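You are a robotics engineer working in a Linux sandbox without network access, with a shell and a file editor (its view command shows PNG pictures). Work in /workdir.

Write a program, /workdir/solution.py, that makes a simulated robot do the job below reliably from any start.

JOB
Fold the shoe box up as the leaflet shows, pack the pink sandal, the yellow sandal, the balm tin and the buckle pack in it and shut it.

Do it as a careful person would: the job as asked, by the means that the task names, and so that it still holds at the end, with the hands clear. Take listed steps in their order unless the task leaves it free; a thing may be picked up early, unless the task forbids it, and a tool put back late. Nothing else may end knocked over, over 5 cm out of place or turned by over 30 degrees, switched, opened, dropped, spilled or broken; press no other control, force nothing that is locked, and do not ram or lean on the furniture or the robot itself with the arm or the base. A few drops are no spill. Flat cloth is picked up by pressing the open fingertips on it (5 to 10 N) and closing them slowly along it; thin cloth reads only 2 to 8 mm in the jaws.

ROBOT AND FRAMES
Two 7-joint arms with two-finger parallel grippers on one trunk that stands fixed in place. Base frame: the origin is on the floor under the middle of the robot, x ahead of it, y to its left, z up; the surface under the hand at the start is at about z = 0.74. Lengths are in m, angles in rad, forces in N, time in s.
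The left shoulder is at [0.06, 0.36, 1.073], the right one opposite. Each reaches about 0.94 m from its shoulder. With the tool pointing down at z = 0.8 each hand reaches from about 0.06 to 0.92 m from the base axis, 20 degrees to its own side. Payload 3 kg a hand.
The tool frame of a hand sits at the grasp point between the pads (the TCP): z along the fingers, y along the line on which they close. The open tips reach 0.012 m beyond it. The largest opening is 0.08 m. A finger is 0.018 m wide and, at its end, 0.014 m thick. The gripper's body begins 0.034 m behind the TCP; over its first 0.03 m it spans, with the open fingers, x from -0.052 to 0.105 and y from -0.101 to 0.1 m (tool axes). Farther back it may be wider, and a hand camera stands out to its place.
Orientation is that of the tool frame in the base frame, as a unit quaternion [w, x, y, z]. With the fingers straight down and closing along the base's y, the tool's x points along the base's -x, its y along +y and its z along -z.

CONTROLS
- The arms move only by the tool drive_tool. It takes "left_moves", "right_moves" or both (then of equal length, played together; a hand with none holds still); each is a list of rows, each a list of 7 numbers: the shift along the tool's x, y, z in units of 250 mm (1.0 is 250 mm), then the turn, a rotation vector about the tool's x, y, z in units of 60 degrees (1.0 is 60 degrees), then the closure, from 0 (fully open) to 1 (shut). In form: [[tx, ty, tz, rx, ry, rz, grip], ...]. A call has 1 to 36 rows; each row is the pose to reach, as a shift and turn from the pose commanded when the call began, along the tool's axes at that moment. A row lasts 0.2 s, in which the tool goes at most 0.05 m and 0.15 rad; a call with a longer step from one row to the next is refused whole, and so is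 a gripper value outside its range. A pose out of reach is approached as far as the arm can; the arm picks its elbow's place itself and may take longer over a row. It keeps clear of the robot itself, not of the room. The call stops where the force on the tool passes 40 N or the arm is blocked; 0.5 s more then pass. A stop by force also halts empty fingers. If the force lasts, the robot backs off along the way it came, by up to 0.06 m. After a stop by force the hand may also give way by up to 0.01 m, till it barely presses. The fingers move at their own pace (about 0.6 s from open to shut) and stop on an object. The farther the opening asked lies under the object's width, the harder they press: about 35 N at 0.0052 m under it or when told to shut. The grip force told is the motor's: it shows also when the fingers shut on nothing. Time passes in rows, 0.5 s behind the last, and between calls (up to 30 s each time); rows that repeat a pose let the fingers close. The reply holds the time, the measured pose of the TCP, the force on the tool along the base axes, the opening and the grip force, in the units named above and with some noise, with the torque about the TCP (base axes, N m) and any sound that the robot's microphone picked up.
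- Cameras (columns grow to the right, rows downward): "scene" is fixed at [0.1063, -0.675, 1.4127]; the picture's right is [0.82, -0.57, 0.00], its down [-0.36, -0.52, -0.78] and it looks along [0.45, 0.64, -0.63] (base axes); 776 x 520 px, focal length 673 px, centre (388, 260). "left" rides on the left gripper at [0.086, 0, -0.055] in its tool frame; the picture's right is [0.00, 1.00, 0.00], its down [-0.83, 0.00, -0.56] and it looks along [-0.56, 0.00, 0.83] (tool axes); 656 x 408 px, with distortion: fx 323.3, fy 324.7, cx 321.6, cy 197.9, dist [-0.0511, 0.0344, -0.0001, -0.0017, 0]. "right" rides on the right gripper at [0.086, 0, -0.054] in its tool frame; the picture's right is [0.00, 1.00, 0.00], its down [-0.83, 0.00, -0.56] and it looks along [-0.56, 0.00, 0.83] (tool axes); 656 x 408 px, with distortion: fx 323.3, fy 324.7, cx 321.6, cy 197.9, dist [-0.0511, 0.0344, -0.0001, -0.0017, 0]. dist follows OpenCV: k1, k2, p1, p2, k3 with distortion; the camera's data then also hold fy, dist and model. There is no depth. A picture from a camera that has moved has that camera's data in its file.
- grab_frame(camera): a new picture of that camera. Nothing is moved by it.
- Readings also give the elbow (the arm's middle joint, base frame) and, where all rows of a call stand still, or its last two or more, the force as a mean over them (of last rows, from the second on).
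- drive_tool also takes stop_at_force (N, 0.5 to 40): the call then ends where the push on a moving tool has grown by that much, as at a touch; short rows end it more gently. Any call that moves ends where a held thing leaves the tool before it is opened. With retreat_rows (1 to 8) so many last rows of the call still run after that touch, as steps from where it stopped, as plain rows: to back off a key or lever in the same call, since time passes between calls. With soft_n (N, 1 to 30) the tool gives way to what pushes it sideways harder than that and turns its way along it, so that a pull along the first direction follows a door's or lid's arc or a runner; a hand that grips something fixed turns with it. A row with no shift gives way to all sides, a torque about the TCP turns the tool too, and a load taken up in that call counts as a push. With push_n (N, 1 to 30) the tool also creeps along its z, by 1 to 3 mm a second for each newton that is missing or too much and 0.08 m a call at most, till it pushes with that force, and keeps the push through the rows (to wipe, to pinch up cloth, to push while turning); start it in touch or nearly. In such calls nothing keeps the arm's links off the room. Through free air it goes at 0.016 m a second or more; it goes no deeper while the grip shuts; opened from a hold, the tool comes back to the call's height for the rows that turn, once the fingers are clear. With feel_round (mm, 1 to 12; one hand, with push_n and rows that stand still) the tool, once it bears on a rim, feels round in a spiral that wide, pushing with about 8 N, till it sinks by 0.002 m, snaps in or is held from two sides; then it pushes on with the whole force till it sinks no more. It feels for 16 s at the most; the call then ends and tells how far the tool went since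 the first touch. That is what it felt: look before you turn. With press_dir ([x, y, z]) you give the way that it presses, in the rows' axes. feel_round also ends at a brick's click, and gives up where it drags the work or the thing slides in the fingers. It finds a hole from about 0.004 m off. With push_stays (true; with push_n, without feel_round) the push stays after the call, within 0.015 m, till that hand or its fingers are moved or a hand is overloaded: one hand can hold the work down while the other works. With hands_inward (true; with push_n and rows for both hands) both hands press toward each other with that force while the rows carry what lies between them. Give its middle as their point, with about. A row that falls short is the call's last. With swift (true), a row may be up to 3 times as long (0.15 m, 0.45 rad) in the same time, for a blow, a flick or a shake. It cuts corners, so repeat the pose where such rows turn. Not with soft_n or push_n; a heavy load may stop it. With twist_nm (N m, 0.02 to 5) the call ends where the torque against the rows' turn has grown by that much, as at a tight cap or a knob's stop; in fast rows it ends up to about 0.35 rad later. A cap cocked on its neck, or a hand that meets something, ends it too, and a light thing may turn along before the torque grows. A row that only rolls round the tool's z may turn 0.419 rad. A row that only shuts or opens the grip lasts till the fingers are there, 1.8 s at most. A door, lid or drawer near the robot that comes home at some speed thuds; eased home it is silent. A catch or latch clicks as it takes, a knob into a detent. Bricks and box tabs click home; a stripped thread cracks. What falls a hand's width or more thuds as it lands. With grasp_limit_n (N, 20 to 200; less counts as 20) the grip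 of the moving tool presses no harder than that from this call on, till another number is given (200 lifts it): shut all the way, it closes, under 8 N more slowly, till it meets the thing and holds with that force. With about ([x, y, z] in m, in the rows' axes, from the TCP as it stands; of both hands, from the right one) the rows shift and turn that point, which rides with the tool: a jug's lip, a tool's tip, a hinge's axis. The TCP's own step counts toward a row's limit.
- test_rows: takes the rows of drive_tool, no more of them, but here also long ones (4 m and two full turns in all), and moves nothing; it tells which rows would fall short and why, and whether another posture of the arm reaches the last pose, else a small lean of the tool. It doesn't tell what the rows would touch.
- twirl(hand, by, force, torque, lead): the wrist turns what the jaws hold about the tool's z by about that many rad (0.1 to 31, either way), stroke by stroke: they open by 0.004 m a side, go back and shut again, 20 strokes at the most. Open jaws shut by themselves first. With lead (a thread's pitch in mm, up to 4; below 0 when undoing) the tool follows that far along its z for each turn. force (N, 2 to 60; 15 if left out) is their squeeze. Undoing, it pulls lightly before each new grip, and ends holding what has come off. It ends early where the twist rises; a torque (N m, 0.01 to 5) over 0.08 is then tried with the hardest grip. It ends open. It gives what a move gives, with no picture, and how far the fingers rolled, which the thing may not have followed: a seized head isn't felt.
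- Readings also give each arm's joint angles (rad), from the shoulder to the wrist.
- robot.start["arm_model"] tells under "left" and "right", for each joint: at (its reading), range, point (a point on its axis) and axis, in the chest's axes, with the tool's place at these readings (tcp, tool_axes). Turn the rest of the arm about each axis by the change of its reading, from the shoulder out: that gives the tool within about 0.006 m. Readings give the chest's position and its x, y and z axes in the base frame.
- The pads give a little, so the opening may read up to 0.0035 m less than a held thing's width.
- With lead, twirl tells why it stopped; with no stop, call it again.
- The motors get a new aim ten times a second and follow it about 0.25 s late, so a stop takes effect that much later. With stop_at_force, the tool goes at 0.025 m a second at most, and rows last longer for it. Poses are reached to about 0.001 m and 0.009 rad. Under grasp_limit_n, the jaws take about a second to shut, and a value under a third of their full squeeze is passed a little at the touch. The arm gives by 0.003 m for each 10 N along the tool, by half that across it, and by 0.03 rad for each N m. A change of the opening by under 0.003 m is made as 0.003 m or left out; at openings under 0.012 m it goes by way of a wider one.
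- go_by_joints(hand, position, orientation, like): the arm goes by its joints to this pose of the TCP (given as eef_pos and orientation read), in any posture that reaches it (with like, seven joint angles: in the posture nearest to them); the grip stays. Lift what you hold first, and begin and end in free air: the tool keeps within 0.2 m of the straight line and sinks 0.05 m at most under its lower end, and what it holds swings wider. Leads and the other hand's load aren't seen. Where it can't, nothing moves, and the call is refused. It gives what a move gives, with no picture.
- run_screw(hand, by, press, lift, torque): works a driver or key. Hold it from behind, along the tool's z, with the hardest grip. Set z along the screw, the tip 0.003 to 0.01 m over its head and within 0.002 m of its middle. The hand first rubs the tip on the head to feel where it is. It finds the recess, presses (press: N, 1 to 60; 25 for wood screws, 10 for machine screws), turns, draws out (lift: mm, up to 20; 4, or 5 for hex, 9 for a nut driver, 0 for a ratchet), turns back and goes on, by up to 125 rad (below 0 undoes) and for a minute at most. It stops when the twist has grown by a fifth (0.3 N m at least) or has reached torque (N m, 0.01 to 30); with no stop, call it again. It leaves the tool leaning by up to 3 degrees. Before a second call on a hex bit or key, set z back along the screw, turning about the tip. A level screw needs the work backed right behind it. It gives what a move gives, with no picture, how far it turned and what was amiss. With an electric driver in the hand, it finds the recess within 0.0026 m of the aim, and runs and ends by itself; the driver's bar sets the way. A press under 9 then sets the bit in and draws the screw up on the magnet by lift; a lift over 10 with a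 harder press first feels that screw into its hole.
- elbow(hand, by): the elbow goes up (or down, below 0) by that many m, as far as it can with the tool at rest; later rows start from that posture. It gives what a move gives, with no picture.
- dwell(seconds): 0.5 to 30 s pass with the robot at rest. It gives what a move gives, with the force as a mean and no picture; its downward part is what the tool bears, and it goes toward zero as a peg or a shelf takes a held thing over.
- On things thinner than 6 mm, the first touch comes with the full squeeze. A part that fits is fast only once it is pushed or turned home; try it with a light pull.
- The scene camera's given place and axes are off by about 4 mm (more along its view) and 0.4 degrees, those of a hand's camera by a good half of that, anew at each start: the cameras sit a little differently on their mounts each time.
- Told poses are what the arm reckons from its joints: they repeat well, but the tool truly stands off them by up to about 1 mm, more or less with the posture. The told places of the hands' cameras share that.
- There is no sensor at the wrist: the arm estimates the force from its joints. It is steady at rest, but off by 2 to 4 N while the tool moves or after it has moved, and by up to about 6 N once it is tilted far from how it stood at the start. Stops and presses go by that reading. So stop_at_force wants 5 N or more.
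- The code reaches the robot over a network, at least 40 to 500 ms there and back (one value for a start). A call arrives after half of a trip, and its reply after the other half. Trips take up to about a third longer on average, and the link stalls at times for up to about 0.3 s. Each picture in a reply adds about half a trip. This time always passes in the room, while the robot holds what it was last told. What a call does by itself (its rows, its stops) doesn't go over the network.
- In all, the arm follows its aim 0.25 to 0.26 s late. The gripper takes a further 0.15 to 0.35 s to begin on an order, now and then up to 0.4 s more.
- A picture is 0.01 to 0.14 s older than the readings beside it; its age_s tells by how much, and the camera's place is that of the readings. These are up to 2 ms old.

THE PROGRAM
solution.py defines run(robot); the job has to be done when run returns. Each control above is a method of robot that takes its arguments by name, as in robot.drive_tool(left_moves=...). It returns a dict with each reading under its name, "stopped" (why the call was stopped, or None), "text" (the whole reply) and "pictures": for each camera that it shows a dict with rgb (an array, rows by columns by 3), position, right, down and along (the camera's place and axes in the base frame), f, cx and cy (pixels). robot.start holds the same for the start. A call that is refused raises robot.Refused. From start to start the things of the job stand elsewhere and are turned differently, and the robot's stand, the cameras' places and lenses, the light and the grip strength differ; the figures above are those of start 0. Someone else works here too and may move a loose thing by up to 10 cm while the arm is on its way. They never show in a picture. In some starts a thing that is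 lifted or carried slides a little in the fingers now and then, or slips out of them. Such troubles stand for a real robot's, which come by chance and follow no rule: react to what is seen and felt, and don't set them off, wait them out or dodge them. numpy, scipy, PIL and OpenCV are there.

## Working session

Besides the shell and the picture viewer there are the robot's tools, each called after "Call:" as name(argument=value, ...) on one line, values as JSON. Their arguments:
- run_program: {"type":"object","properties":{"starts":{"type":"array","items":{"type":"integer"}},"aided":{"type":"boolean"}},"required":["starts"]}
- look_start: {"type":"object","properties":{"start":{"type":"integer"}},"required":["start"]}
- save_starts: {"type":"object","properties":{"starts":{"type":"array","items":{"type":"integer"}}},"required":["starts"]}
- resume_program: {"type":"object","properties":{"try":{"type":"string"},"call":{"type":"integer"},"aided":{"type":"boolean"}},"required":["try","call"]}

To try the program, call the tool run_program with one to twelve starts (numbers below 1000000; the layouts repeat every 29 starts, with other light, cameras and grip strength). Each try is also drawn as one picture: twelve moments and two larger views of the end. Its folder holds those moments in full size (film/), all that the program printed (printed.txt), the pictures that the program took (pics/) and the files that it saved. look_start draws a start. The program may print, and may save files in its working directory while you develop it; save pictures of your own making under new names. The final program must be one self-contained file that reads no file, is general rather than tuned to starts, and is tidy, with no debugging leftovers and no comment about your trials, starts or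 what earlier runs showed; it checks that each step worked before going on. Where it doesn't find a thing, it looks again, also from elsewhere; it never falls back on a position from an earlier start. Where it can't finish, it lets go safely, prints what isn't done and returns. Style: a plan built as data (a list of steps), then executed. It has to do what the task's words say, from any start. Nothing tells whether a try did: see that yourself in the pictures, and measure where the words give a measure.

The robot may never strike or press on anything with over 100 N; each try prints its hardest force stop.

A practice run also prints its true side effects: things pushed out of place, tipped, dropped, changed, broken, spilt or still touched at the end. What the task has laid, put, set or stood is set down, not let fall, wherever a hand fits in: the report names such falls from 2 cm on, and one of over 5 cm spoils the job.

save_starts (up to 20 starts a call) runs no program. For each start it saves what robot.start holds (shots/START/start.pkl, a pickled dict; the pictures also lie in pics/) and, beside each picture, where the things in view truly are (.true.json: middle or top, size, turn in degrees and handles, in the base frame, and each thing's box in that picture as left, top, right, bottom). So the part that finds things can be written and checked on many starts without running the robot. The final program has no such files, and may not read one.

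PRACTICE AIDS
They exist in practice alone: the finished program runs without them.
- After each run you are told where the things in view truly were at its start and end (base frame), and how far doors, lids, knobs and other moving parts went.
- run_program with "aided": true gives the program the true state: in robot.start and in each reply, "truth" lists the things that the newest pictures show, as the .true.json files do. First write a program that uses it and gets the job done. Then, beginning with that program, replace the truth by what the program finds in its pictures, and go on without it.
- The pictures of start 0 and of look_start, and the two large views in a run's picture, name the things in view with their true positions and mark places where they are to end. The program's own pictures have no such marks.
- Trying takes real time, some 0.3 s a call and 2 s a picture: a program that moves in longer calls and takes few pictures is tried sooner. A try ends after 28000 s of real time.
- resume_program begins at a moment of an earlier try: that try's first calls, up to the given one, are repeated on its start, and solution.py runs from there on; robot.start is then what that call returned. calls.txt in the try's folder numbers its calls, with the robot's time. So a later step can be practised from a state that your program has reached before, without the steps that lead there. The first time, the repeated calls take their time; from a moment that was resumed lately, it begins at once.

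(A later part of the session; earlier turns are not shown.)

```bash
        return self.look([hand], **expected)

    def hold(self, hold):
        """Sends the other hand to its lookout, looks, and takes hold of the blank."""
        worker, = set(HANDS) - {hold.hand}
        self.travel(**{worker: self.lookout(worker), hold.hand: hold.pose.at_height(self.safe_height())})
        self.look([worker])
        if hold.grips:
            self.go(hold.hand, [hold.pose.shifted(z=50), hold.pose, hold.pose.opened(0)])
            check(5 < self.arms.measured(hold.hand).gap < 14, 'the front wall is not in the jaws')
        else:
            self.go(hold.hand, [hold.pose.shifted(z=z) for z in (72, 17, 4, 1, 0)])
            self.go(hold.hand, [hold.pose] * 6, push_n=22, push_stays=True)

    def let_go(self, hold):
        if hold.grips:
            self.go(hold.hand, [hold.pose.opened(30)] * 3)
        self.arms.lift([hold.hand], 110)

    def withdraw(self):
        """Sets down what is carried, opens the jaws and takes both hands straight up and aside."""
        arms = self.arms
        if self.carried:
            arms.attempt({self.carried: [arms.aim[self.carried].at_height(TIP)]}, stop_at_force=6)
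            self.carried = None
        for hand in HANDS:
            gap = arms.measured(hand).gap
            if gap > 2 and arms.aim[hand].gap < gap - 2:
                arms.attempt({hand: [arms.aim[hand].opened(min(WIDE, gap + 12))] * 3})
            arms.lift([hand], self.safe_height())
        if self.box:
            self.travel(**{hand: self.lookout(hand) for hand in HANDS})


# ---------------------------------------------------------------------------------------------------- getting ready

def survey(job):
    """Finds the blank, the things and the free part of the table, and calibrates the hand cameras on the blank."""
    views = job.survey_views()
    job.box = find_blank(views)
    check(job.box, 'the blank is not in sight')
    job.arms.travel({hand: LOOKOUT[hand].at_height(190).within(job.box.pose) for hand in HANDS}, 190)
    close = [job.view(hand) for hand in HANDS]
    job.box, _ = fit_edges(views + close, job.box, cameras=list(job.cameras.values()))
    check(all(len(fit_edges([view], job.box)[1]) > 150 for view in close), 'the blank has moved between the pictures')
    missing = job.find_things(views, SHAPES)
    check(not missing, f'not found: {", ".join(missing)}')
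    footprints = [SHAPES[name].footprint(pose) for name, pose in job.things.items()]
    job.table = Table(views, job.box.polygons() + footprints)
    job.work_pose = job.table.work_pose(footprints)


def drag_path(start, goal):
    """Poses of the blank on its way; it keeps away from the leaflet while it turns."""
    turn = wrap(goal[2] - start[2])
    count = int(np.hypot(*(goal - start)[:2]) / 8 + abs(turn) / 2) + 3
    return [start + share * vec(*(goal - start)[:2], turn) - 0.7 * abs(turn) * sin(180 * share) * X
            for share in np.linspace(0, 1, count)]


def is_square(job):
    error = job.box.pose - job.work_pose
    return (np.hypot(*error[:2]) < 20 and abs(wrap(error[2])) < 3
            and job.table.margin(job.box.pose) > min(3, job.table.margin(job.work_pose) - 3))


def square_up(job):
    """Slides the blank under the fingertips to where both hands can get at all its edges."""
    press = Pose(vec(0, -40, 18), DOWN)
    for _ in range(5):
        if is_square(job):
            return
        clear_the_way(job)
        job.travel(left=press.at_height(110), right=LOOKOUT['right'].shifted(y=-60))
        job.look(['right'])
        job.go('left', [press.shifted(z=z) for z in (72, 17, 4, 1, 0)])
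        job.go('left', [press] * 5, push_n=16)
        height = job.arms.aim['left'].place[2]
        job.arms.drive({'left': [press.at_height(height).within(pose) for pose in drag_path(job.box.pose, job.work_pose)]}, push_n=16)
        job.box.pose = job.work_pose.copy()
        job.travel(**LOOKOUT)
        job.look(HANDS)
    check(is_square(job), 'the blank does not slide into place')
E
cat > src/g_fold.py <<'E'


# ---------------------------------------------------------------------------------------------------- folding

@dataclass(frozen=True)
class Fold:
    """A panel as the folding hand meets it: the pad of the outer finger works on its free edge.

    Places are given as (r, z): outward from the crease and up from the table."""
    name: str
    hand: str
    turn: np.ndarray
    length: float           # from the crease to the free edge
    along: float            # where along the crease the finger works
    hold: Hold
    table_z: float = 0.0    # the table's height as felt by this finger

    @property
    def outward(self):
        return PANELS[self.name].outward

    @property
    def pad_end(self):
        return vec(0, np.sign(self.outward @ self.turn[:, 1]) * WIDE / 2, TIP)

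    def pad(self, r, z, tilt=2.5):
        """The pad's end at (r, z); the tilt keeps the other finger off the card."""
        axis = np.cross(Z, self.outward)
        at = self.outward * (PANELS[self.name].crease + r) + np.abs(axis) * self.along + (z + self.table_z) * Z
        return Pose.with_point(self.pad_end, at, turn_about(axis, tilt) @ self.turn, WIDE)

    def pinning(self, r, z):
        """As pad, but with the other finger kept just over the card, so that only this panel can rise."""
        return self.pad(r, z, min(2.5, np.degrees(np.arcsin((4 - z) / (WIDE if z < 4 else WIDE + FINGER)))))

    def underside(self, distance, angle):
        return distance * cos(angle) + HALF_CARD * sin(angle), HALF_CARD + distance * sin(angle) - HALF_CARD * cos(angle)

    def arc(self, start, end, overlap, squeeze=0, tilt=lambda angle: 3, pace=8):
        """Takes the panel from one angle to another, the pad reaching beyond its edge by overlap."""
        poses = []
        for angle in np.linspace(start, end, int(abs(end - start) / pace) + 2):
            lean = tilt(angle)
            if angle < 90 - lean:
                r, z = self.underside(self.length, angle)
                r -= overlap * sin(lean) + squeeze * np.clip((60 - angle) / 40, 0, 1)
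                poses.append(self.pad(r, max(z - overlap, 0), lean))
            else:
                poses.append(self.pad(*self.underside(self.length - overlap, angle), lean))
        return poses

    def under_edge(self):
        """Slides the pad in along the table to an edge that stands a little off it."""
        return [self.pad(self.length + r, z) for r, z in ((6, 70), (6, 15), (6, 5), (6, 2), (4, 0.5), (2, 0), (0, 0), (-2, 0), (-4, 0))]


FOLDS = {fold.name: fold for fold in (
    Fold('near side', 'left', ACROSS['left'], 49.7, 52, ON_FLOOR),
    Fold('far side', 'left', ACROSS['left'], 49.7, 52, ON_FLOOR),
    Fold('front wall', 'left', DOWN, 103.5, 0, BETWEEN_SIDES),
    Fold('near wing', 'right', ACROSS['right'], 42, -248, ON_LID_ROOT),
    Fold('far wing', 'right', ACROSS['right'], 42, -248, ON_LID_ROOT),
    Fold('flap', 'right', DOWN, 41.3, 0, BY_FRONT_WALL))}


def lift_edge(job, fold, angle, depth, push, pad=Fold.pad):
    """Presses the pad against the edge of a flat panel, so that friction lifts it, and lets it down again.

    The crease keeps a little of the bend, enough for the pad to get under the edge afterwards.  Returns the fold
    with the table's height as it was felt."""
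    length, hand = fold.length, fold.hand
    job.travel(**{hand: fold.pad(length + 6, 70)})
    job.go(hand, [fold.pad(length + 6, z) for z in (15, 6, 3, 2, 1, 0, -1, -2, -2)])
    felt = job.arms.measured(hand)
    fold = replace(fold, table_z=float(np.clip((felt.place + felt.turn @ fold.pad_end)[2], -2, 2)))
    job.go(hand, [fold.pad(length + r, -0.8 - 1.2 * np.clip(-1.3 * r / depth, 0, 1)) for r in (5, *range(3, -depth - 1, -1))])
    for _ in range(2):
        lacking = push - job.arms.force(hand) @ rz(job.box.pose[2]) @ fold.outward
        if lacking > 1:
            depth += np.clip(lacking / 1.2, 1.5, 4)
            job.go(hand, [fold.pad(length - depth, -2)], step=1)
    count = int(length * sin(angle) / 8) + 1
    job.go(hand, [pad(fold, length * cos(a) - depth - 2 * min(1, a / 8), length * sin(a))
                  for a in np.r_[0.4, 1:count + 0.1] / count * angle])
    job.go(hand, [pad(fold, length * cos(a) - 0.8 * depth, length * sin(a)) for a in np.linspace(angle, 4, 5)[1:]]
           + [pad(fold, length + r, length * sin(4)) for r in (-depth / 3, 7)])
    return fold


def prise(job, name):
    """Gets a flat panel off the table and bends it far enough to stay well open."""
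    fold = FOLDS[name]
    if job.angle(name) > 15:
        return
    take_hold(job, fold.hold)
    fold = lift_edge(job, fold, 24, 9, 12, Fold.pinning if name == 'flap' else Fold.pad)
    job.look_from_lookout(fold.hand, **{name: 5})
    job.travel(**{fold.hand: fold.pad(fold.length + 6, 70)})
    if name == 'flap':
        edges = [(angle, *fold.underside(fold.length, angle)) for angle in range(12, 61, 6)]
        bend = [fold.pinning(r + max(z - 11, 0) * 7 / 94 - 7 * np.clip((70 - angle) / 40, 0, 1), max(z - 7, 0)) for angle, r, z in edges]
        away = [fold.pinning(35, 29), fold.pinning(48, 20)]
    else:
        bend = fold.arc(12, 60, 7, squeeze=6)
        away = [fold.pad(fold.length - 2, 0.75 * fold.length), fold.pad(fold.length + 3, 70)]
    job.go(fold.hand, fold.under_edge() + bend + away)
    job.look_from_lookout(fold.hand, **{name: 22})
    job.let_go(fold.hold)
    check(job.angle(name) > 15, f'the {name} stays flat')


def swing(job, fold, angle, seconds, overlap=11):
    """Folds a panel that stands off the table over to an angle and keeps it there while its crease yields."""
    start = max(job.angle(fold.name), 15)
    r, z = fold.underside(fold.length, min(start, 75))
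    job.travel(**{fold.hand: fold.pad(r + 8, 70)})
    job.attempt(fold.hand, [fold.pad(r + 8, max(z - overlap, 3))] + fold.arc(min(start, 75), angle, overlap))
    job.arms.wait(seconds)
    job.go(fold.hand, fold.arc(angle, 75, overlap, pace=15) + [fold.pad(22, 70)])


def crease_side(job, name):
    """Folds a side far over, so that it springs back to about upright."""
    take_hold(job, ON_LID)
    swing(job, replace(FOLDS[name], along=0), 166, 10)
    ears = {name.replace('side', ear): -20 for ear in ('front ear', 'back ear')}
    job.look_from_lookout('left', **{name: 88}, **ears)
    check(job.angle(name) > 78, f'the {name} does not stand')


def fold_ear(job, name):
    """Sweeps an ear round into the box with the edge of a finger, and well beyond square."""
    side = name.split()[0] + ' side'
    end, way = PANELS[side].outward[0], PANELS[name].outward[1]
    hand, hold, arm, angle, seconds = ('left', ON_LID, 46, 135, 5) if way > 0 else ('right', ON_INNER_WALL, 42, 150, 8)
    take_hold(job, hold)
    crease = 106.5 + 32 / np.tan(np.radians(job.angle(side)))

    def finger(a, clear=0):
        reach, other_face = (arm, 0) if a <= 90 else (arm - FINGER, FINGER)
        u = crease - reach * sin(a) + (HALF_CARD + clear) * cos(a) - other_face
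        v = 78.5 + reach * cos(a) + (HALF_CARD + clear) * sin(a) + HALF_FINGER
        return Pose(vec(end * (u - WIDE / 2), way * v, 24 + TIP), ACROSS[hand])

    start = min(-35, job.angle(name) - 5)
    job.travel(**{hand: finger(start, 12).shifted(z=60)})
    job.go(hand, [finger(start, 12)] + [finger(a) for a in np.linspace(start, angle, 15)])
    job.arms.wait(seconds)
    job.go(hand, [finger(a) for a in np.linspace(angle, 50, 6)] + [finger(50).shifted(z=60)])
    job.look_from_lookout(hand, **{name: 85})
    check(job.angle(name) > 70, f'the {name} does not stay in')


def right_sides(job):
    """Folding the ears has let the sides sag; the inner wall only goes in between upright sides."""
    take_hold(job, ON_INNER_WALL)
    for name in ('far side', 'near side'):
        swing(job, Fold(name, 'right', ACROSS['right'], 49.7, 0, ON_INNER_WALL), 97, 2)
        job.look_from_lookout('right', **{name: 90})
    check(min(job.angle('far side'), job.angle('near side')) > 86.5, 'a side leans outward')


def raise_front(job):
    """Stands the front wall up, together with the wall top and the inner wall that hang on it."""
    fold = FOLDS['front wall']
    take_hold(job, fold.hold)
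    fold = lift_edge(job, fold, 15, 7, 0)
    job.look_from_lookout('left', front_wall=1)
    job.travel(left=fold.pad(fold.length + 6, 70))
    job.go('left', fold.under_edge() + fold.arc(5, 88, 8, squeeze=4, tilt=lambda a: np.clip(a / 2 - 2, 3, 33), pace=3.5))
    job.go('left', [fold.pad(40, 85, 33), fold.pad(75, 65, 25), fold.pad(100, 65, 20), fold.pad(110, 120, 3)])
    job.look_from_lookout('left', front_wall=40)
    check(job.angle('front wall') > 25, 'the front wall stays flat')


def roll_front(job):
    """Rolls the inner wall over the ears and pinches the double wall until its tabs click into the slots."""
    fold, gap = FOLDS['front wall'], 40
    take_hold(job, ON_LID)

    def standing(angle):
        r, z = fold.underside(fold.length, angle)
        return Pose(vec(0, 81.5 + r + FINGER + gap / 2, z), DOWN, gap)

    def rolling(angle):
        reach, other_face = (32 + FINGER, FINGER) if angle <= 90 else (32, 0)
        v = 81.5 - 6.8 * sin(angle / 2) - reach * sin(angle) + HALF_CARD * cos(angle)
        z = 50.5 + 6.8 * cos(angle / 2) + reach * cos(angle) + HALF_CARD * sin(angle)
        return Pose(vec(0, v + other_face + gap / 2, z + TIP), DOWN, gap)

    job.travel(left=standing(30).shifted(y=5, z=50))
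    job.go('left', [standing(30).shifted(y=5)] + [standing(angle) for angle in range(30, 91, 5)])
    job.arms.heard = ''
    job.go('left', [rolling(angle) for angle in range(10, 131, 10)], step=5)
    for v, opening in ((65, gap), (73, 24), (76, 0)):
        job.go('left', [Pose(vec(0, v, 20), DOWN, opening)] * 2, step=4)
    for lean in (4, 8, 12, 16, 8, 0):
        outer_pad = vec(0, job.arms.measured('left').gap / 2, TIP)
        job.go('left', [Pose.with_point(outer_pad, vec(0, 83, 8), rx(-lean) @ DOWN, 0)] * 2, step=4)
    job.go('left', [Pose(vec(0, 78, z), DOWN, opening) for z, opening in ((20, 0), (20, 30), (20, 30), (110, 30))])
    job.box.angles |= {'wall top': 90, 'inner wall': 90}
    job.look_from_lookout('left', front_wall=90)
    check('click' in job.arms.heard and job.angle('front wall') > 83, 'the tabs have not clicked home')


def crease_wing(job, name):
    take_hold(job, ON_LID_ROOT)
    swing(job, FOLDS[name], 168, 10, overlap=10)
    job.look_from_lookout('right', **{name: 98})
    check(job.angle(name) > 87, f'the {name} does not stand')


def crease_flap(job):
    """Folds the flap only to square: it has to spring against the front wall to keep the lid shut."""
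    take_hold(job, BY_FRONT_WALL)
    swing(job, FOLDS['flap'], 98, 2, overlap=10)
    job.look_from_lookout('right', flap=49)
    job.let_go(BY_FRONT_WALL)
    check(job.angle('flap') > 35, 'the flap does not stand')


def take_hold(job, hold):
    square_up(job)
    job.hold(hold)
E
cat > src/h_lid.py <<'E'


# ---------------------------------------------------------------------------------------------------- the lid

LID = 153.0
WALL = 49.2


def lid_point(wall, lid, distance=LID, outside=0):
    """A point of the lid, by its distance from the lid's crease, with the back wall and the lid at these angles."""
    slope = wall + lid
    return vec(0, -81.5 - WALL * cos(wall) - distance * cos(slope) - outside * sin(slope),
               HALF_CARD + WALL * sin(wall) + distance * sin(slope) - outside * cos(slope))


def raise_lid(job):
    """Lifts the lid by its flap, then pushes it on from behind, which creases the back wall and the lid."""
    take_hold(job, BY_FRONT_WALL)

    def on_flap(wall, lid, gap, distance=32):
        lean = np.interp(wall + lid, [0, 36, 66], [-6, -4, 18])
        return Pose(lid_point(wall, lid) + distance * vec(0, sin(lean), cos(lean)), rx(-lean) @ DOWN, gap)

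    def behind(slope):
        lid = np.interp(slope, [10, 105, 120], [0, 15, 30])
        lean = np.interp(slope, [20, 60], [42, 32])
        if slope < 90 - lean:
            at = lid_point(slope - lid, lid, LID + HALF_CARD, HALF_CARD) - 15 * vec(0, -sin(lean), cos(lean))
        else:
            at = lid_point(slope - lid, lid, LID - 15, HALF_CARD)
        return Pose.with_point(vec(-HALF_FINGER, 0, TIP), at, rx(lean) @ ACROSS['right'], 70)

    if job.angle('back wall') < 15:
        job.travel(right=on_flap(0, 0, 70, 80))
        job.go('right', [on_flap(0, 0, gap) for gap in (70, 0, 0)])
        check(job.arms.measured('right').gap > 1, 'the flap is not in the jaws')
        job.go('right', [on_flap(wall, wall / 10, 0) for wall in range(4, 61, 4)])
        job.arms.wait(3)
        job.go('right', [on_flap(wall, 1, 0) for wall in (50, 40, 30)] + [on_flap(30, 1, 50)] * 2 + [on_flap(30, 1, 50, 90)])
        job.box.angles['back wall'] = 25
    job.travel(right=behind(20).shifted(y=-50, z=90))
    job.go('right', [behind(20).shifted(y=-20)] + [behind(slope) for slope in range(20, 121, 5)])
    job.arms.wait(8)
    job.go('right', [behind(slope) for slope in range(110, 39, -10)] + [behind(40).shifted(y=-50, z=30)])
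    job.box.angles |= {'back wall': 44, 'lid': 13}
    job.let_go(BY_FRONT_WALL)
    job.look_from_lookout('left', back_wall=44, lid=13)
    check(job.angle('back wall') > 25, 'the back wall stays flat')


def on_lid(slope, sink=0):
    """The right hand's front finger pushing the lid; at the last its rear finger stands behind the back wall."""
    gap = 60
    if slope >= 135:
        rest = 180 - slope
        lean = rest + np.degrees(np.arcsin((8.7 * cos(rest) + 2 * sin(rest) + HALF_CARD - sink) / gap))
        return Pose.with_point(vec(0, -gap / 2, TIP), vec(0, -83.5, 42), rx(lean) @ DOWN, gap)
    wall = np.interp(slope, [50, 110, 125], [42, 85, 90])
    distance = np.interp(slope, [55, 90, 120, 135], [135, 110, 80, 55]) + FINGER
    return Pose.with_point(vec(0, gap / 2 + FINGER, TIP), lid_point(wall, slope - wall, distance, HALF_CARD), rx(50) @ DOWN, gap)


def in_front(v, z, lean):
    """The left hand, leaning back from the box, with the edge of its fingertips at (v, z)."""
    return Pose.with_point(vec(-HALF_FINGER, 0, TIP), vec(0, v, z), rx(-lean) @ ACROSS['left'], 60)


def on_flap(rest, bend, distance, lean):
    """The left fingertips on the flap, bent by so much, of a lid that has the rest of its angle yet to go."""
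    slant = bend - rest
    return in_front(-81.5 + LID * cos(rest) + distance * cos(slant) + HALF_CARD * sin(slant),
                    WALL + HALF_CARD + LID * sin(rest) - distance * sin(slant) + HALF_CARD * cos(slant), lean)


def shut_lid(job):
    """The right hand folds the lid over while the left backs the box, then tucks the flap in behind the front wall."""
    job.travel(**{hand: job.lookout(hand) for hand in HANDS})
    job.look(['left'])
    start = min(50, job.angle('back wall') + job.angle('lid') - 5)
    job.travel(left=in_front(100, 80, 25), right=on_lid(start).shifted(y=-60, z=30))
    job.go('left', [in_front(95, 35, 25), in_front(84, 35, 25)])
    job.go('right', [on_lid(start).shifted(y=-15)] + [on_lid(slope) for slope in np.linspace(start, 135, 18)])
    job.go('left', [in_front(140, 35, 25), in_front(140, 140, 35)])
    job.go('right', [on_lid(slope) for slope in range(140, 153, 4)])
    job.go('left', [on_flap(29, bend, 31, 35) for bend in (20, 40, 60, 70, 80, 90, 100, 110)], step=8)
    rests = (26, 23, 20, 18, 16, 14, 12)
    paths = {'left': [on_flap(rest + 1, 125 - rest / 2, min(31, 1.5 * rest - 0.5), 6 + rest) for rest in rests],
             'right': [on_lid(180 - rest) for rest in rests]}
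    job.arms.drive({hand: [pose.within(job.box.pose) for pose in path] for hand, path in paths.items()}, step=8)
    job.go('left', [in_front(80, 68, 18), in_front(140, 100, 18)], step=10)
    job.go('right', [on_lid(slope) for slope in (171, 174, 177, 180)] + [on_lid(180, sink=4)] * 2)
    job.arms.wait(3)
    job.go('right', [on_lid(180).shifted(y=-5, z=5), on_lid(180).shifted(y=-10, z=60)])
    job.box.angles |= {'back wall': 90, 'lid': 90, 'flap': 85}
    job.travel(**LOOKOUT)
    job.look(HANDS, lid=90, back_wall=90)
    check(job.angle('back wall') + job.angle('lid') > 174, 'the lid has sprung open')
E
cat > src/i_pack.py <<'E'


# ---------------------------------------------------------------------------------------------------- moving the things

GRIP_HEIGHT = 20.0
GRIP_FORCE = 20
FINGERS = [rectangle(-11, 11, 17, 60), rectangle(-11, 11, -60, -17)]
HAND_OUTLINE = vec((32, 100), (-32, 100), (32, -100), (-32, -100), (52, 0), (-105, 22), (-105, -22), (32, 50), (32, -50))


def hand_for(pose):
    return 'left' if pose[1] > 0 else 'right'


def grip_pose(x, y, yaw, gap):
    return Pose(vec(x, y, GRIP_HEIGHT), rz(yaw) @ DOWN, gap)


def room_for_hand(job, name, hand, x, y, yaw):
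    """The least room that the hand has round it when it grips at (x, y) with this yaw; below zero if it can't."""
    if abs(wrap(yaw - WRIST_MIDDLE[hand])) > 125:
        return -100
    others = [SHAPES[other].footprint(pose) for other, pose in job.things.items() if other != name]
    crowded = any(overlap(placed((x, y, yaw), finger), others) for finger in FINGERS)
    return ROOM.read(job.table.room, placed((x, y, yaw), HAND_OUTLINE)).min().clip(max=30) - 35 * crowded


def locate(job, name):
    """Looks at a thing from close above; if it is not where it was, looks all over the table."""
    shape = SHAPES[name]
    for search in (False, True, True):
        if search and job.find_things(job.survey_views(), [name]):
            continue
        pose = job.things[name]
        hand = hand_for(pose)
        over = pose[:2] - SHOULDER[hand]
        over = SHOULDER[hand] + over * min(1, (REACH - 60) / np.linalg.norm(over))
        job.arms.travel({hand: Pose(vec(min(over[0], job.table.leaflet_x - 20), over[1], 200), DOWN)}, job.safe_height())
        pose, likeness = spot(shape, job.view(hand), Chart.around(pose, 190, 2))
        if likeness > LIKE_ENOUGH:
            job.things[name] = pose
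            return hand
    raise Trouble(f'the {name} is not found')


def pick(job, name):
    """Takes a thing up from the table; returns the hand and the thing's yaw less the hand's."""
    shape, arms = SHAPES[name], job.arms
    hand = locate(job, name)
    for _ in range(4):
        x, y, yaw = job.things[name]
        spacing = {'balm tin': 15, 'buckle pack': 90}.get(name, 180)
        twist = max(range(0, 360, spacing), key=lambda twist: room_for_hand(job, name, hand, x, y, yaw - twist)
                    - 0.05 * abs(wrap(yaw - twist - WRIST_MIDDLE[hand] / 2)) - 5 * (spacing == 90 and twist % 180 > 0))
        arms.travel({hand: grip_pose(x, y, yaw - twist, WIDE).at_height(120)})
        pose, likeness = spot(shape, job.view(hand), Chart.around((x, y), 190, 2))
        check(likeness > LIKE_ENOUGH - 0.1, f'the {name} is no longer under the hand')
        job.things[name] = pose = vec(*pose[:2], yaw + wrap(pose[2] - yaw, 360 if spacing == 180 else 180) * (spacing > 15))
        if np.hypot(*(pose[:2] - (x, y))) < 12 and abs(pose[2] - yaw) < 15:
            break
    width = shape.size[twist % 180 == 0]
    grip = grip_pose(*placed(pose, (0, -2 if spacing == 180 else 0)), pose[2] - twist, min(WIDE, width + 20))
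    arms.drive({hand: [grip.shifted(z=50), grip.shifted(z=10), grip]}, step=20)
    arms.drive({hand: [grip.opened(0)]}, grasp_limit_n=GRIP_FORCE)
    check(width - 20 < arms.measured(hand).gap < width + 4, f'the {name} is not in the jaws')
    job.carried = hand
    return hand, twist


def carry(job, name, hand, path):
    failure = job.arms.attempt({hand: [pose.opened(0) for pose in path]}, step=25)
    if job.arms.measured(hand).gap < 12:
        job.carried = None
        raise Trouble(f'the {name} has slipped out of the jaws')
    check(not failure, failure)


def set_down(job, name, hand, goal, height):
    """Carries the thing at this height to over the goal, lowers it till it stands and lets go."""
    arms = job.arms
    start = arms.aim[hand].at_height(height)
    yaws = np.linspace(wrist_yaw(hand, start), wrist_yaw(hand, goal), 4)
    way = [replace(start.toward(goal.at_height(height), k / 3), turn=rz(yaw) @ DOWN) for k, yaw in enumerate(yaws)]
    carry(job, name, hand, way + [goal.shifted(z=18)])
    arms.attempt({hand: [goal.shifted(z=-1.5).opened(0)]}, step=4, stop_at_force=7)
    gap = arms.measured(hand).gap + 10
    job.carried = None
    arms.drive({hand: [arms.aim[hand].opened(gap)] * 3 + [arms.aim[hand].opened(gap).at_height(110)]}, grasp_limit_n=200)
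    arms.settle([hand])


def swept_zone(job):
    outline = cv2.convexHull(np.float32(np.vstack([panel.outline for panel in PANELS.values()]) * 1.04))[:, 0]
    return work_zone(job.work_pose) + [placed(pose, outline) for pose in drag_path(job.box.pose, job.work_pose)]


def parking_place(job, name, hand, twist):
    """The nearest pose of a thing that is out of the way and leaves room for the hand."""
    shape, pose = SHAPES[name], job.things[name]
    others = [SHAPES[other].footprint(other_pose) for other, other_pose in job.things.items() if other != name]
    room = np.minimum(job.table.inland - 22, ROOM.distance(ROOM.paint(swept_zone(job) + others)) - 12)
    rim = np.vstack([np.linspace(a, b, 5) for a, b in zip(shape.footprint(ORIGIN), np.roll(shape.footprint(ORIGIN), 1, 0))])
    places = [(x, y) for x in range(260, 800, 12) for y in np.sign(SHOULDER[hand][1]) * np.arange(100, 480, 12)
              if 260 < np.hypot(*((x, y) - SHOULDER[hand])) < REACH - 40]
    candidates = [vec(*place, yaw + twist) for place in places for yaw in (pose[2] - twist, 0, 1.5 * WRIST_MIDDLE[hand])]
    for goal in sorted(candidates, key=lambda goal: np.hypot(*(goal - pose)[:2]) + 0.3 * abs(wrap(goal[2] - pose[2]))):
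        if ROOM.read(room, placed(goal, rim)).min() > 0 and room_for_hand(job, name, hand, *goal[:2], goal[2] - twist) > 10:
            return goal
    raise Trouble(f'there is no free place for the {name}')


def clear_the_way(job):
    """Sets aside each thing that lies where the blank or the hands have to go."""
    for name in SHAPES:
        if name in job.things and overlap(SHAPES[name].footprint(job.things[name]), swept_zone(job)):
            hand, twist = pick(job, name)
            goal = parking_place(job, name, hand, twist)
            set_down(job, name, hand, grip_pose(*goal[:2], goal[2] - twist, 0), GRIP_HEIGHT + 45)
            job.things[name] = goal
            locate(job, name)


def pack(job, name, u, v):
    """Puts a thing in the box at (u, v), the jaws closing along u."""
    job.look_from_lookout('left')
    hand, _ = pick(job, name)
    if hand == 'right':
        job.travel(left=job.lookout('left').shifted(y=110))
    goal = Pose(vec(u, v, GRIP_HEIGHT + 2 * HALF_CARD), ACROSS[hand], 0).within(job.box.pose)
    set_down(job, name, hand, goal, job.safe_height() + 15 if hand == 'right' else 105)
    job.travel(**{hand: job.lookout(hand)})
    del job.things[name]
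    job.packed.append(name)


def part_sandals(job):
    """Opens the jaws between the sandals, which makes room for the small things."""
    job.look_from_lookout('left')
    between = Pose(vec(0, -5, TIP + 6), ACROSS['left'], 0)
    job.travel(left=between.at_height(100))
    job.go('left', [between.shifted(z=20), between], step=20)
    job.go('left', [between.opened(gap) for gap in (*range(10, 68, 6), 68, 68, 68, 40, 40, 40)] + [between.opened(40).at_height(110)])
E
cat > src/j_plan.py <<'E'


# ---------------------------------------------------------------------------------------------------- the plan

PLAN = [
    ('find the blank and the things', survey),
    ('make room for folding', clear_the_way),
    ('square the blank up', square_up),
    ('prise up the near side', prise, 'near side'),
    ('prise up the far side', prise, 'far side'),
    ('stand the far side up', crease_side, 'far side'),
    ('stand the near side up', crease_side, 'near side'),
    ('fold the near front ear in', fold_ear, 'near front ear'),
    ('fold the far front ear in', fold_ear, 'far front ear'),
    ('fold the near back ear in', fold_ear, 'near back ear'),
    ('fold the far back ear in', fold_ear, 'far back ear'),
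    ('set the sides upright', right_sides),
    ('stand the front wall up', raise_front),
    ('roll the inner wall in and lock its tabs', roll_front),
    ('prise up the near wing', prise, 'near wing'),
    ('fold the near wing', crease_wing, 'near wing'),
    ('prise up the far wing', prise, 'far wing'),
    ('fold the far wing', crease_wing, 'far wing'),
    ('prise up the flap', prise, 'flap'),
    ('fold the flap', crease_flap),
    ('raise the back wall and the lid', raise_lid),
    ('pack the pink sandal', pack, 'pink sandal', 50, -5),
    ('pack the yellow sandal', pack, 'yellow sandal', -50, -5),
    ('make room between the sandals', part_sandals),
    ('pack the balm tin', pack, 'balm tin', 0, -35),
    ('pack the buckle pack', pack, 'buckle pack', 0, 26),
    ('shut the lid', shut_lid),
]
TRIES = 4


def carry_out(job, title, action, *arguments):
    """Runs a step, again after each trouble; tells whether it worked in the end."""
    for _ in range(TRIES):
        try:
            action(job, *arguments)
            return True
        except Trouble as trouble:
            print(f'{title}: {trouble}')
        try:
            job.withdraw()
        except Trouble as trouble:
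            print(f'taking the hands away: {trouble}')
    return False


def run(robot):
    job = Job(robot)
    for number, step in enumerate(PLAN):
        if not carry_out(job, *step):
            print('Not done: ' + '; '.join(title for title, *_ in PLAN[number:]))
            return
    print('The box is folded, packed and shut.')
E
cat > src/z_dev.py <<'E'


# ======== dev only
import pickle, time, base64, zlib, sys, traceback
np.set_printoptions(suppress=True, precision=1, linewidth=200)
SHORT = {'far side': 'ls', 'near side': 'rs'}
def tname(n): return 'shoe box ' + n.replace('far', 'left').replace('near', 'right').replace('wing', 'lid wing').replace('flap', 'lid flap')
def short(n): return ''.join(w[0] for w in n.split()) if ' ' in n else n[:3]
class Spy:
    def __init__(s, robot, n): s.r = robot; s.n = n; s.start = robot.start; s.Refused = robot.Refused; s.shots = []; s.T = {}; s.fresh = {}; s.job = None; s.log = open('log.txt', 'w'); s.clock = 0
    def __getattr__(s, name):
        def f(**kw):
            r = getattr(s.r, name)(**kw); s.n += 1
            if name == 'grab_frame':
                T = r.get('truth', []); T = T['things'] if isinstance(T, dict) else T
                for t in T: s.T[t['name']] = t; s.fresh[t['name']] = t
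                p = dict(r['pictures'][kw['camera']]); p['rgb'] = cv2.imencode('.webp', p['rgb'], [cv2.IMWRITE_WEBP_QUALITY, 97])[1] if False else p['rgb']
                s.shots.append(dict(n=s.n, cam=kw['camera'], pic=p, truth=T)); s.log.write(f'{s.n} pic {len(s.shots) - 1} {kw["camera"]}\n')
            else:
                s.clock = r['clock']; fr = s.job.box.pose if s.job.box else ORIGIN; fn = sys._getframe(1)
                while fn.f_code.co_name in ('call', 'attempt', 'drive', 'go', 'travel', 'lift', 'wait', 'look_from_lookout', 'carry'): fn = fn.f_back
                o = ''.join(f" | {h[0]} {seen_from(fr, np.array(r[h + '_eef_pos']) * 1000 - 740 * Z)} F{np.array(r[h + '_force']) @ rz(fr[2])} g{r[h + '_finger_gap'] * 1000:.1f}" for h in HANDS)
                s.log.write(f"{s.n} {r['clock']:.0f}s {fn.f_code.co_name}:{fn.f_lineno}{o}\n".replace('  ', ' ').replace('  ', ' ').replace('[ ', '['))
                for ln in r['text'].split('\n'):
                    if not ln.startswith(('left_', 'right_', 'chest', 'clock', 'stops so', 'truth')) and 'joints allow' not in ln and 'as much as was asked' not in ln and ln.strip():
                        s.log.write('   ! ' + ln[:300] + '\n')
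                        if 'push' not in ln[:25] or 'stopped' in ln: say(f'   ! {s.n} {fn.f_code.co_name}:{fn.f_lineno} {ln[:150]}')
            return r
        return f
NOTES = []
def say(t): NOTES.append(t); SPY.log.write('# ' + t + '\n'); SPY.log.flush()
_look = Job.look
def look(job, hands, **expected):
    SPY.fresh = {}; before = Box(job.box.pose, job.box.angles); k = len(SPY.shots)
    LOOKS.append(dict(shots=list(range(k, k + len(hands))), pose=before.pose, angles=before.angles, expected=expected, leaflet=job.table.leaflet_x, cams={h: (c.mount, c.tint) for h, c in job.cameras.items()}))
    r = _look(job, hands, **expected); b = job.box; t = SPY.fresh.get('shoe box'); o = ''
    if t: o = f"err {seen_from((*(np.array(t['centre'][:2]) * 1000), t['yaw'] - 180), b.pose[:2])} {wrap(b.pose[2] - t['yaw'] + 180):.1f}" + (f" TILT {t['tilt']}" if t['tilt'] else '')
    ex = [e.replace('_', ' ') for e in expected]
    for n, a in b.angles.items():
        tr = SPY.fresh.get(tname(n), {}).get('now')
        if n in ex or (tr is not None and abs(tr - a) > 4) or abs(a - before.angles[n]) > 4: o += f" {short(n)}={a:.0f}" + (f"({tr:.0f})" if tr is not None else '')
    say(f'   {SPY.n} look{k} d{seen_from(before.pose, b.pose[:2])} {b.pose[2] - before.pose[2]:.1f} {o}')
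    return r
Job.look = look
LOOKS = []
def run(robot):
    global SPY, print
    SPY = Spy(robot, 0); job = SPY.job = Job(SPY); first = 0; states = {}; t0 = time.time(); print = lambda t: say('>> ' + t)
    if RESUME:
        st = pickle.loads(zlib.decompress(base64.b64decode(RESUME))); first = st['step']; SPY.n = st['n']
        job.box = Box(*st['box']); job.table = Table.__new__(Table); job.table.__dict__ = st['table']
        job.cameras = {h: Camera(*c) for h, c in st['cams'].items()}; job.arms.aim = {h: Pose(*a) for h, a in st['aim'].items()}; job.__dict__.update(st['rest'])
    try:
        for number, step in list(enumerate(PLAN))[first:LAST + 1]:
            if job.table: states[number] = dict(step=number, n=SPY.n, box=(job.box.pose.copy(), dict(job.box.angles)), table=job.table.__dict__, cams={h: (c.mount, c.tint) for h, c in job.cameras.items()},
                aim={h: (a.place, a.turn, a.gap) for h, a in job.arms.aim.items()}, rest=pickle.loads(pickle.dumps({k: v for k, v in job.__dict__.items() if k not in ('robot', 'arms', 'cameras', 'box', 'table')})))
            say(f'{number} @{SPY.n} {SPY.clock:.0f}s {step[0]}')
            if not carry_out(job, *step): say('FAILED'); break
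            if number == 0: say(f'   box {job.box.pose} work {job.work_pose} edge {job.table.edge:.0f} margin {job.table.margin(job.work_pose):.0f}')
        else: say('END')
        if AFTER: AFTER(job)
    except Exception: say(traceback.format_exc()[-900:])
    open('notes.txt', 'w').write('\n'.join(NOTES) + '\n')
    sys.stdout.write(f'{NOTES[-1]} in step {number}, {sum(n.startswith(">>") for n in NOTES)} troubles, {time.time() - t0:.0f}s real\n')
    pickle.dump(dict(states=states, looks=LOOKS), open('states.pkl', 'wb'))
    for s in SPY.shots: s['pic']['rgb'] = cv2.imencode('.jpg', s['pic']['rgb'], [cv2.IMWRITE_JPEG_QUALITY, 97, cv2.IMWRITE_JPEG_SAMPLING_FACTOR, cv2.IMWRITE_JPEG_SAMPLING_FACTOR_444])[1]
    pickle.dump(SPY.shots, open('shots.pkl', 'wb'))
RESUME = None; LAST = 99; AFTER = None
E
cat > build.py <<'E'
#!/usr/bin/env python3
# build.py final | build.py [last=N] [from=RUN:STEP] [extra=file]
import sys, glob, pickle, base64, zlib
parts = sorted(glob.glob('/workdir/src/[a-y]_*.py')); s = ''.join(open(p).read() for p in parts)
if sys.argv[1:] != ['final']:
    s += open('/workdir/src/z_dev.py').read(); a = dict(x.split('=') for x in sys.argv[1:])
    if 'last' in a: s += f"LAST = {a['last']}\n"
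    if 'extra' in a: s += open(a['extra']).read()
    if 'from' in a:
        run, step = a['from'].split(':'); d = glob.glob(f'/workdir/runs/{run}*')[0]; st = pickle.load(open(d + '/states.pkl', 'rb'))['states'][int(step)]
        s += f"RESUME = {base64.b64encode(zlib.compress(pickle.dumps(st)))!r}\n"; print('resume', d.split('/')[-1], 'call', st['n'])
open('/workdir/solution.py', 'w').write(s); compile(s, 'solution.py', 'exec')
E
chmod +x build.py; ./build.py; df -h /workdir | tail -1; du -sh runs
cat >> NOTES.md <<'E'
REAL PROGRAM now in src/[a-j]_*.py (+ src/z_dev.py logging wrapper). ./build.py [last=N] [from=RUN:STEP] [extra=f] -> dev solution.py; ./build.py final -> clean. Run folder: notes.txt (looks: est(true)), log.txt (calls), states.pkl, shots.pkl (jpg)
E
```

```text
/dev/vda        252G  2.7G   79G   4% /
1.1G	runs
```

Call:
run_program(starts=[16], aided=true)

```text
start 16: the program ran to its end; ended at 512 s after 248 calls; force stops 3, the hardest at 44 N; side effects: none; picture: runs/061_start16/film.png
truly, at the start (base frame, m): shoe box middle [0.522, 0.097, 0.741], turned -175.0 degrees; pink sandal middle [0.419, 0.385, 0.76], turned 167.0 degrees; shoe box inside top [0.522, 0.096, 0.743], turned -175.0 degrees; yellow sandal middle [0.414, -0.405, 0.76], turned -136.0 degrees; balm tin middle [0.75, 0.258, 0.75], turned -134.0 degrees; buckle pack middle [0.554, -0.323, 0.751], turned -135.0 degrees; shoe box inner wall middle [0.509, 0.258, 0.741], turned to -0.0 degrees (shut 90.0, open 0.0); shoe box wall top middle [0.511, 0.231, 0.741], turned to -0.0 degrees (shut 90.0, open 0.0); shoe box front wall middle [0.513, 0.203, 0.741], turned to -0.0 degrees (shut 90.0, open 0.0); shoe box lid flap middle [0.548, -0.206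, 0.741], turned to 0.0 degrees (shut 90.0, open 0.0); shoe box right front ear middle [0.383, 0.193, 0.741], turned to -0.0 degrees (shut 90.0, open 0.0); shoe box lid middle [0.54, -0.109, 0.741], turned to 0.0 degrees (shut 90.0, open 0.0); shoe box left front ear middle [0.644, 0.215, 0.741], turned to -0.0 degrees (shut 90.0, open 0.0); shoe box left lid wing middle [0.66, -0.102, 0.741], turned to 0.0 degrees (shut 90.0, open 0.0); shoe box right side middle [0.392, 0.086, 0.741], turned to 0.0 degrees (shut 90.0, open 0.0); shoe box right lid wing middle [0.42, -0.123, 0.741], turned to 0.0 degrees (shut 90.0, open 0.0)
truly, at the end (base frame, m): shoe box middle [0.528, 0.073, 0.742], turned -179.0 degrees; shoe box inside top [0.528, 0.071, 0.743], turned -179.0 degrees; yellow sandal middle [0.414, -0.405, 0.76], turned -136.0 degrees; balm tin middle [0.75, 0.258, 0.75], turned -134.0 degrees; buckle pack middle [0.611, -0.326, 0.751], turned -134.0 degrees; shoe box wall top middle [0.526, 0.187, 0.781], turned to 53.4 degrees (shut 90.0, open 0.0); shoe box inner wall middle [0.526, 0.163, 0.791], turned to 63.5 degrees (shut 90.0, open 0.0); shoe box front wall middle [0.526, 0.171, 0.76], turned to 47.4 degrees (shut 90.0, open 0.0); shoe box lid flap middle [0.534, -0.231, 0.742], turned to 0.0 degrees (shut 90.0, open 0.0); shoe box lid middle [0.532, -0.135, 0.741], turned to 0.8 degrees (shut 90.0, open 0.0); shoe box right front ear middle [0.45, 0.151, 0.766], turned to 87.5 degrees (shut 90.0, open 0.0); shoe box left front ear middle [0.604, 0.154, 0.766], turned to 87.4 degrees (shut 90.0, open 0.0); shoe box right lid wing middle [0.411, -0.14, 0.742], turned to 0.1 degrees (shut 90.0, open 0.0); shoe box left lid wing middle [0.653, -0.135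, 0.742], turned to 0.1 degrees (shut 90.0, open 0.0); shoe box back wall middle [0.53, -0.034, 0.742], turned to -1.0 degrees (shut 90.0, open 0.0); shoe box right side middle [0.422, 0.071, 0.767], turned to 90.5 degrees (shut 90.0, open 0.0)
truly, parts that move: shoe box inner wall turns from 90 (shut) to 0 (open) degrees: -0 at the start, -0 to 109.1 on the way, 63.5 at the end; shoe box wall top turns from 90 (shut) to 0 (open) degrees: -0 at the start, -0.1 to 97.7 on the way, 53.4 at the end; shoe box front wall turns from 90 (shut) to 0 (open) degrees: -0 at the start, -0.1 to 90.6 on the way, 47.4 at the end; shoe box lid flap turns from 90 (shut) to 0 (open) degrees: 0 at the start, 0 to 0 on the way, 0 at the end; shoe box right front ear turns from 90 (shut) to 0 (open) degrees: -0 at the start, -57.8 to 142.5 on the way, 87.5 at the end; shoe box lid turns from 90 (shut) to 0 (open) degrees: 0 at the start, -0.1 to 4.6 on the way, 0.8 at the end; shoe box left front ear turns from 90 (shut) to 0 (open) degrees: -0 at the start, -45.4 to 142.9 on the way, 87.4 at the end; shoe box left lid wing turns from 90 (shut) to 0 (open) degrees: 0 at the start, 0 to 0.1 on the way, 0.1 at the end
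FAILED in step 13, 4 troubles, 553s real
```

```bash
cd /workdir; ls; wc -l src/*.py; cat runs/061_start16/notes.txt | tail -80
```

```text
build.py
data
dev
pics
runs
shots
solution.py
src
start0
tmp
tools_montage.py
tools_truth.py
   88 src/a_head.py
   98 src/b_view.py
  230 src/c_box.py
  148 src/d_things.py
  143 src/e_arms.py
  180 src/f_job.py
  224 src/g_fold.py
   97 src/h_lid.py
  142 src/i_pack.py
   58 src/j_plan.py
   68 src/z_dev.py
 1476 total
0 @0 0s find the blank and the things
   box [522.9  96.6   4.7] work [522.  80.   0.] edge 298 margin 15
1 @10 11s make room for folding
2 @21 35s square the blank up
   23 look9 d[-0.   0.1] 0.0 err [ 0.8 -0.4] -0.3
   30 look10 d[0.9 7.1] 3.2 err [ 0.8 -0.9] 0.2
   32 look12 d[ 0. -0.] 0.0 err [ 0.8 -0.9] 0.3
   39 look13 d[0.4 3.1] 2.2 err [ 0.4 -0.9] 0.2
3 @39 64s prise up the near side
   41 look15 d[-0.1  0.1] -0.0 err [ 0.3 -0.9] 0.1
   51 look16 d[6.2 1.9] -1.0 err [ 0.4 -0.7] 0.2 ns=5(5)
   56 look17 d[1.6 0.4] -0.6 err [ 0.  -0.3] -0.4 ns=21(21)
4 @57 98s prise up the far side
   60 look18 d[-1.9 -0.6] 0.1 err [ 0.1 -0.9] -0.3
   70 look19 d[-1.3  2.9] 0.7 err [-0.3 -1. ] -0.6 fs=7(6)
   75 look20 d[0.3 0.9] 0.2 err [-0.  -0.1] -0.5 fs=24(23)
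5 @76 132s stand the far side up
   79 look21 d[ 0.2 -0.7] -0.1 err [ 0.2 -0.8] -0.5
   88 look22 d[-0.2  1. ] 0.2 err [-0.  -0.8] -0.3 fs=90 ffe=-20 fbe=-17(-20)
6 @88 162s stand the near side up
   91 look23 d[-0.5 -0.1] -0.0 err [ 0.4 -0.9] -0.3
   100 look24 d[3.9 1. ] -0.5 err [ 0.3 -0.8] 0.1 ns=92 nfe=-28 nbe=-13(-28)
7 @100 193s fold the near front ear in
   103 look25 d[-0.5 -0.3] -0.0 err [-0.2 -1.1] 0.1 nbe=-13(-28)
   112 look26 d[0.7 0.6] -0.0 err [ 0.6 -0.4] 0.1 nfe=82 nbe=-14(-28)
8 @112 216s fold the far front ear in
   115 look27 d[-0.2 -0. ] -0.0 err [ 0.4 -0.5] 0.1
   124 look28 d[0.2 0.4] -0.0 err [ 0.5 -1.1] 0.1 ffe=83 nbe=-14(-28)
9 @124 239s fold the near back ear in
   127 look29 d[-0.   0.3] 0.1 err [ 0.5 -0.8] 0.1
   136 look30 d[ 0.6 -0.4] 0.0 err [ 0.1 -0.2] 0.2 ns=81(81) nbe=88
10 @136 268s fold the far back ear in
   139 look31 d[-0.3 -0.5] 0.0 err [-0.2 -0.7] 0.2
   148 look32 d[ 0.5 -0.2] -0.0 err [ 0.3 -0.9] 0.2 fs=78(78) fbe=86
11 @148 297s set the sides upright
   151 look33 d[-0.   0.2] 0.0 err [ 0.3 -0.8] 0.2
   160 look34 d[-0.5 -0.5] -0.3 err [ 0.8 -1.2] -0.1 fs=91(91)
   167 look35 d[ 1.9 -0.1] 0.4 err [-0.3 -1.3] 0.4 ns=93(92)
12 @167 330s stand the front wall up
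   170 look36 d[-0.5  0.1] -0.0 err [ 0.3 -0.2] -0.7
   180 look37 d[2.8 1.1] 0.0 err [ 0. -1.] -0.6 fw=2(1)
   185 look38 d[0.9 0.5] -0.1 err [ 0.9 -1.5] -0.7 fw=41(37) wt=0(7) ns=86(87)
13 @185 376s roll the inner wall in and lock its tabs
   188 look39 d[-2.3  0.3] 0.3 err [ 0.6 -1.3] -0.4 fw=41(36) wt=0(7)
   195 look40 d[3.  3.8] 1.0 err [ 0.  -1.2] -0.0 fw=40(36) wt=0(7)
   197 look42 d[ 0.2 -0. ] -0.1 err [ 0.2 -1.2] -0.1 fw=40(36) wt=0(7)
   214 look43 d[-0.4 -0.9] 0.4 err [-0.2 -2.2] 0.2 fw=88(90) wt=90(70) iw=90(108) fbe=91(86) ns=91 nbe=93(88)
>> roll the inner wall in and lock its tabs: the tabs have not clicked home
   219 look44 d[-0.4  0.1] -0.0 err [-0.6 -2.1] 0.2 wt=91(70) iw=90(108) fbe=92(86) nbe=93(88)
   ! 224 roll_front:1081 stopped in row 27 (left hand): the force on the tool passed its limit at 42 N (the readings are from after the stop); the commanded pose is now the me
>> roll the inner wall in and lock its tabs: stopped in row 27 (left hand): the force on the tool passed its limit at 42 N (the readings are from after the stop); the commanded pose is now the measured one
   229 look45 d[0.9 0.1] -0.1 err [ 0.3 -3. ] 0.1 wt=91(70) iw=90(106) fbe=90(86) nbe=92(88)
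   ! 235 roll_front:1083 stopped in row 2 (left hand): the force on the tool passed its limit at 44 N (the readings are from after the stop); the commanded pose is now the mea
>> roll the inner wall in and lock its tabs: stopped in row 2 (left hand): the force on the tool passed its limit at 44 N (the readings are from after the stop); the commanded pose is now the measured one
   240 look46 d[ 1.4 -8.3] -0.2 err [-0.1  1.8] -0.1 fw=80(52) wt=91(54) iw=90(64) fbe=86(86) nbe=88(88)
   ! 245 roll_front:1081 stopped in row 27 (left hand): the force on the tool passed its limit at 40 N (the readings are from after the stop); the commanded pose is now the me
>> roll the inner wall in and lock its tabs: stopped in row 27 (left hand): the force on the tool passed its limit at 40 N (the readings are from after the stop); the commanded pose is now the measured one
FAILED
```

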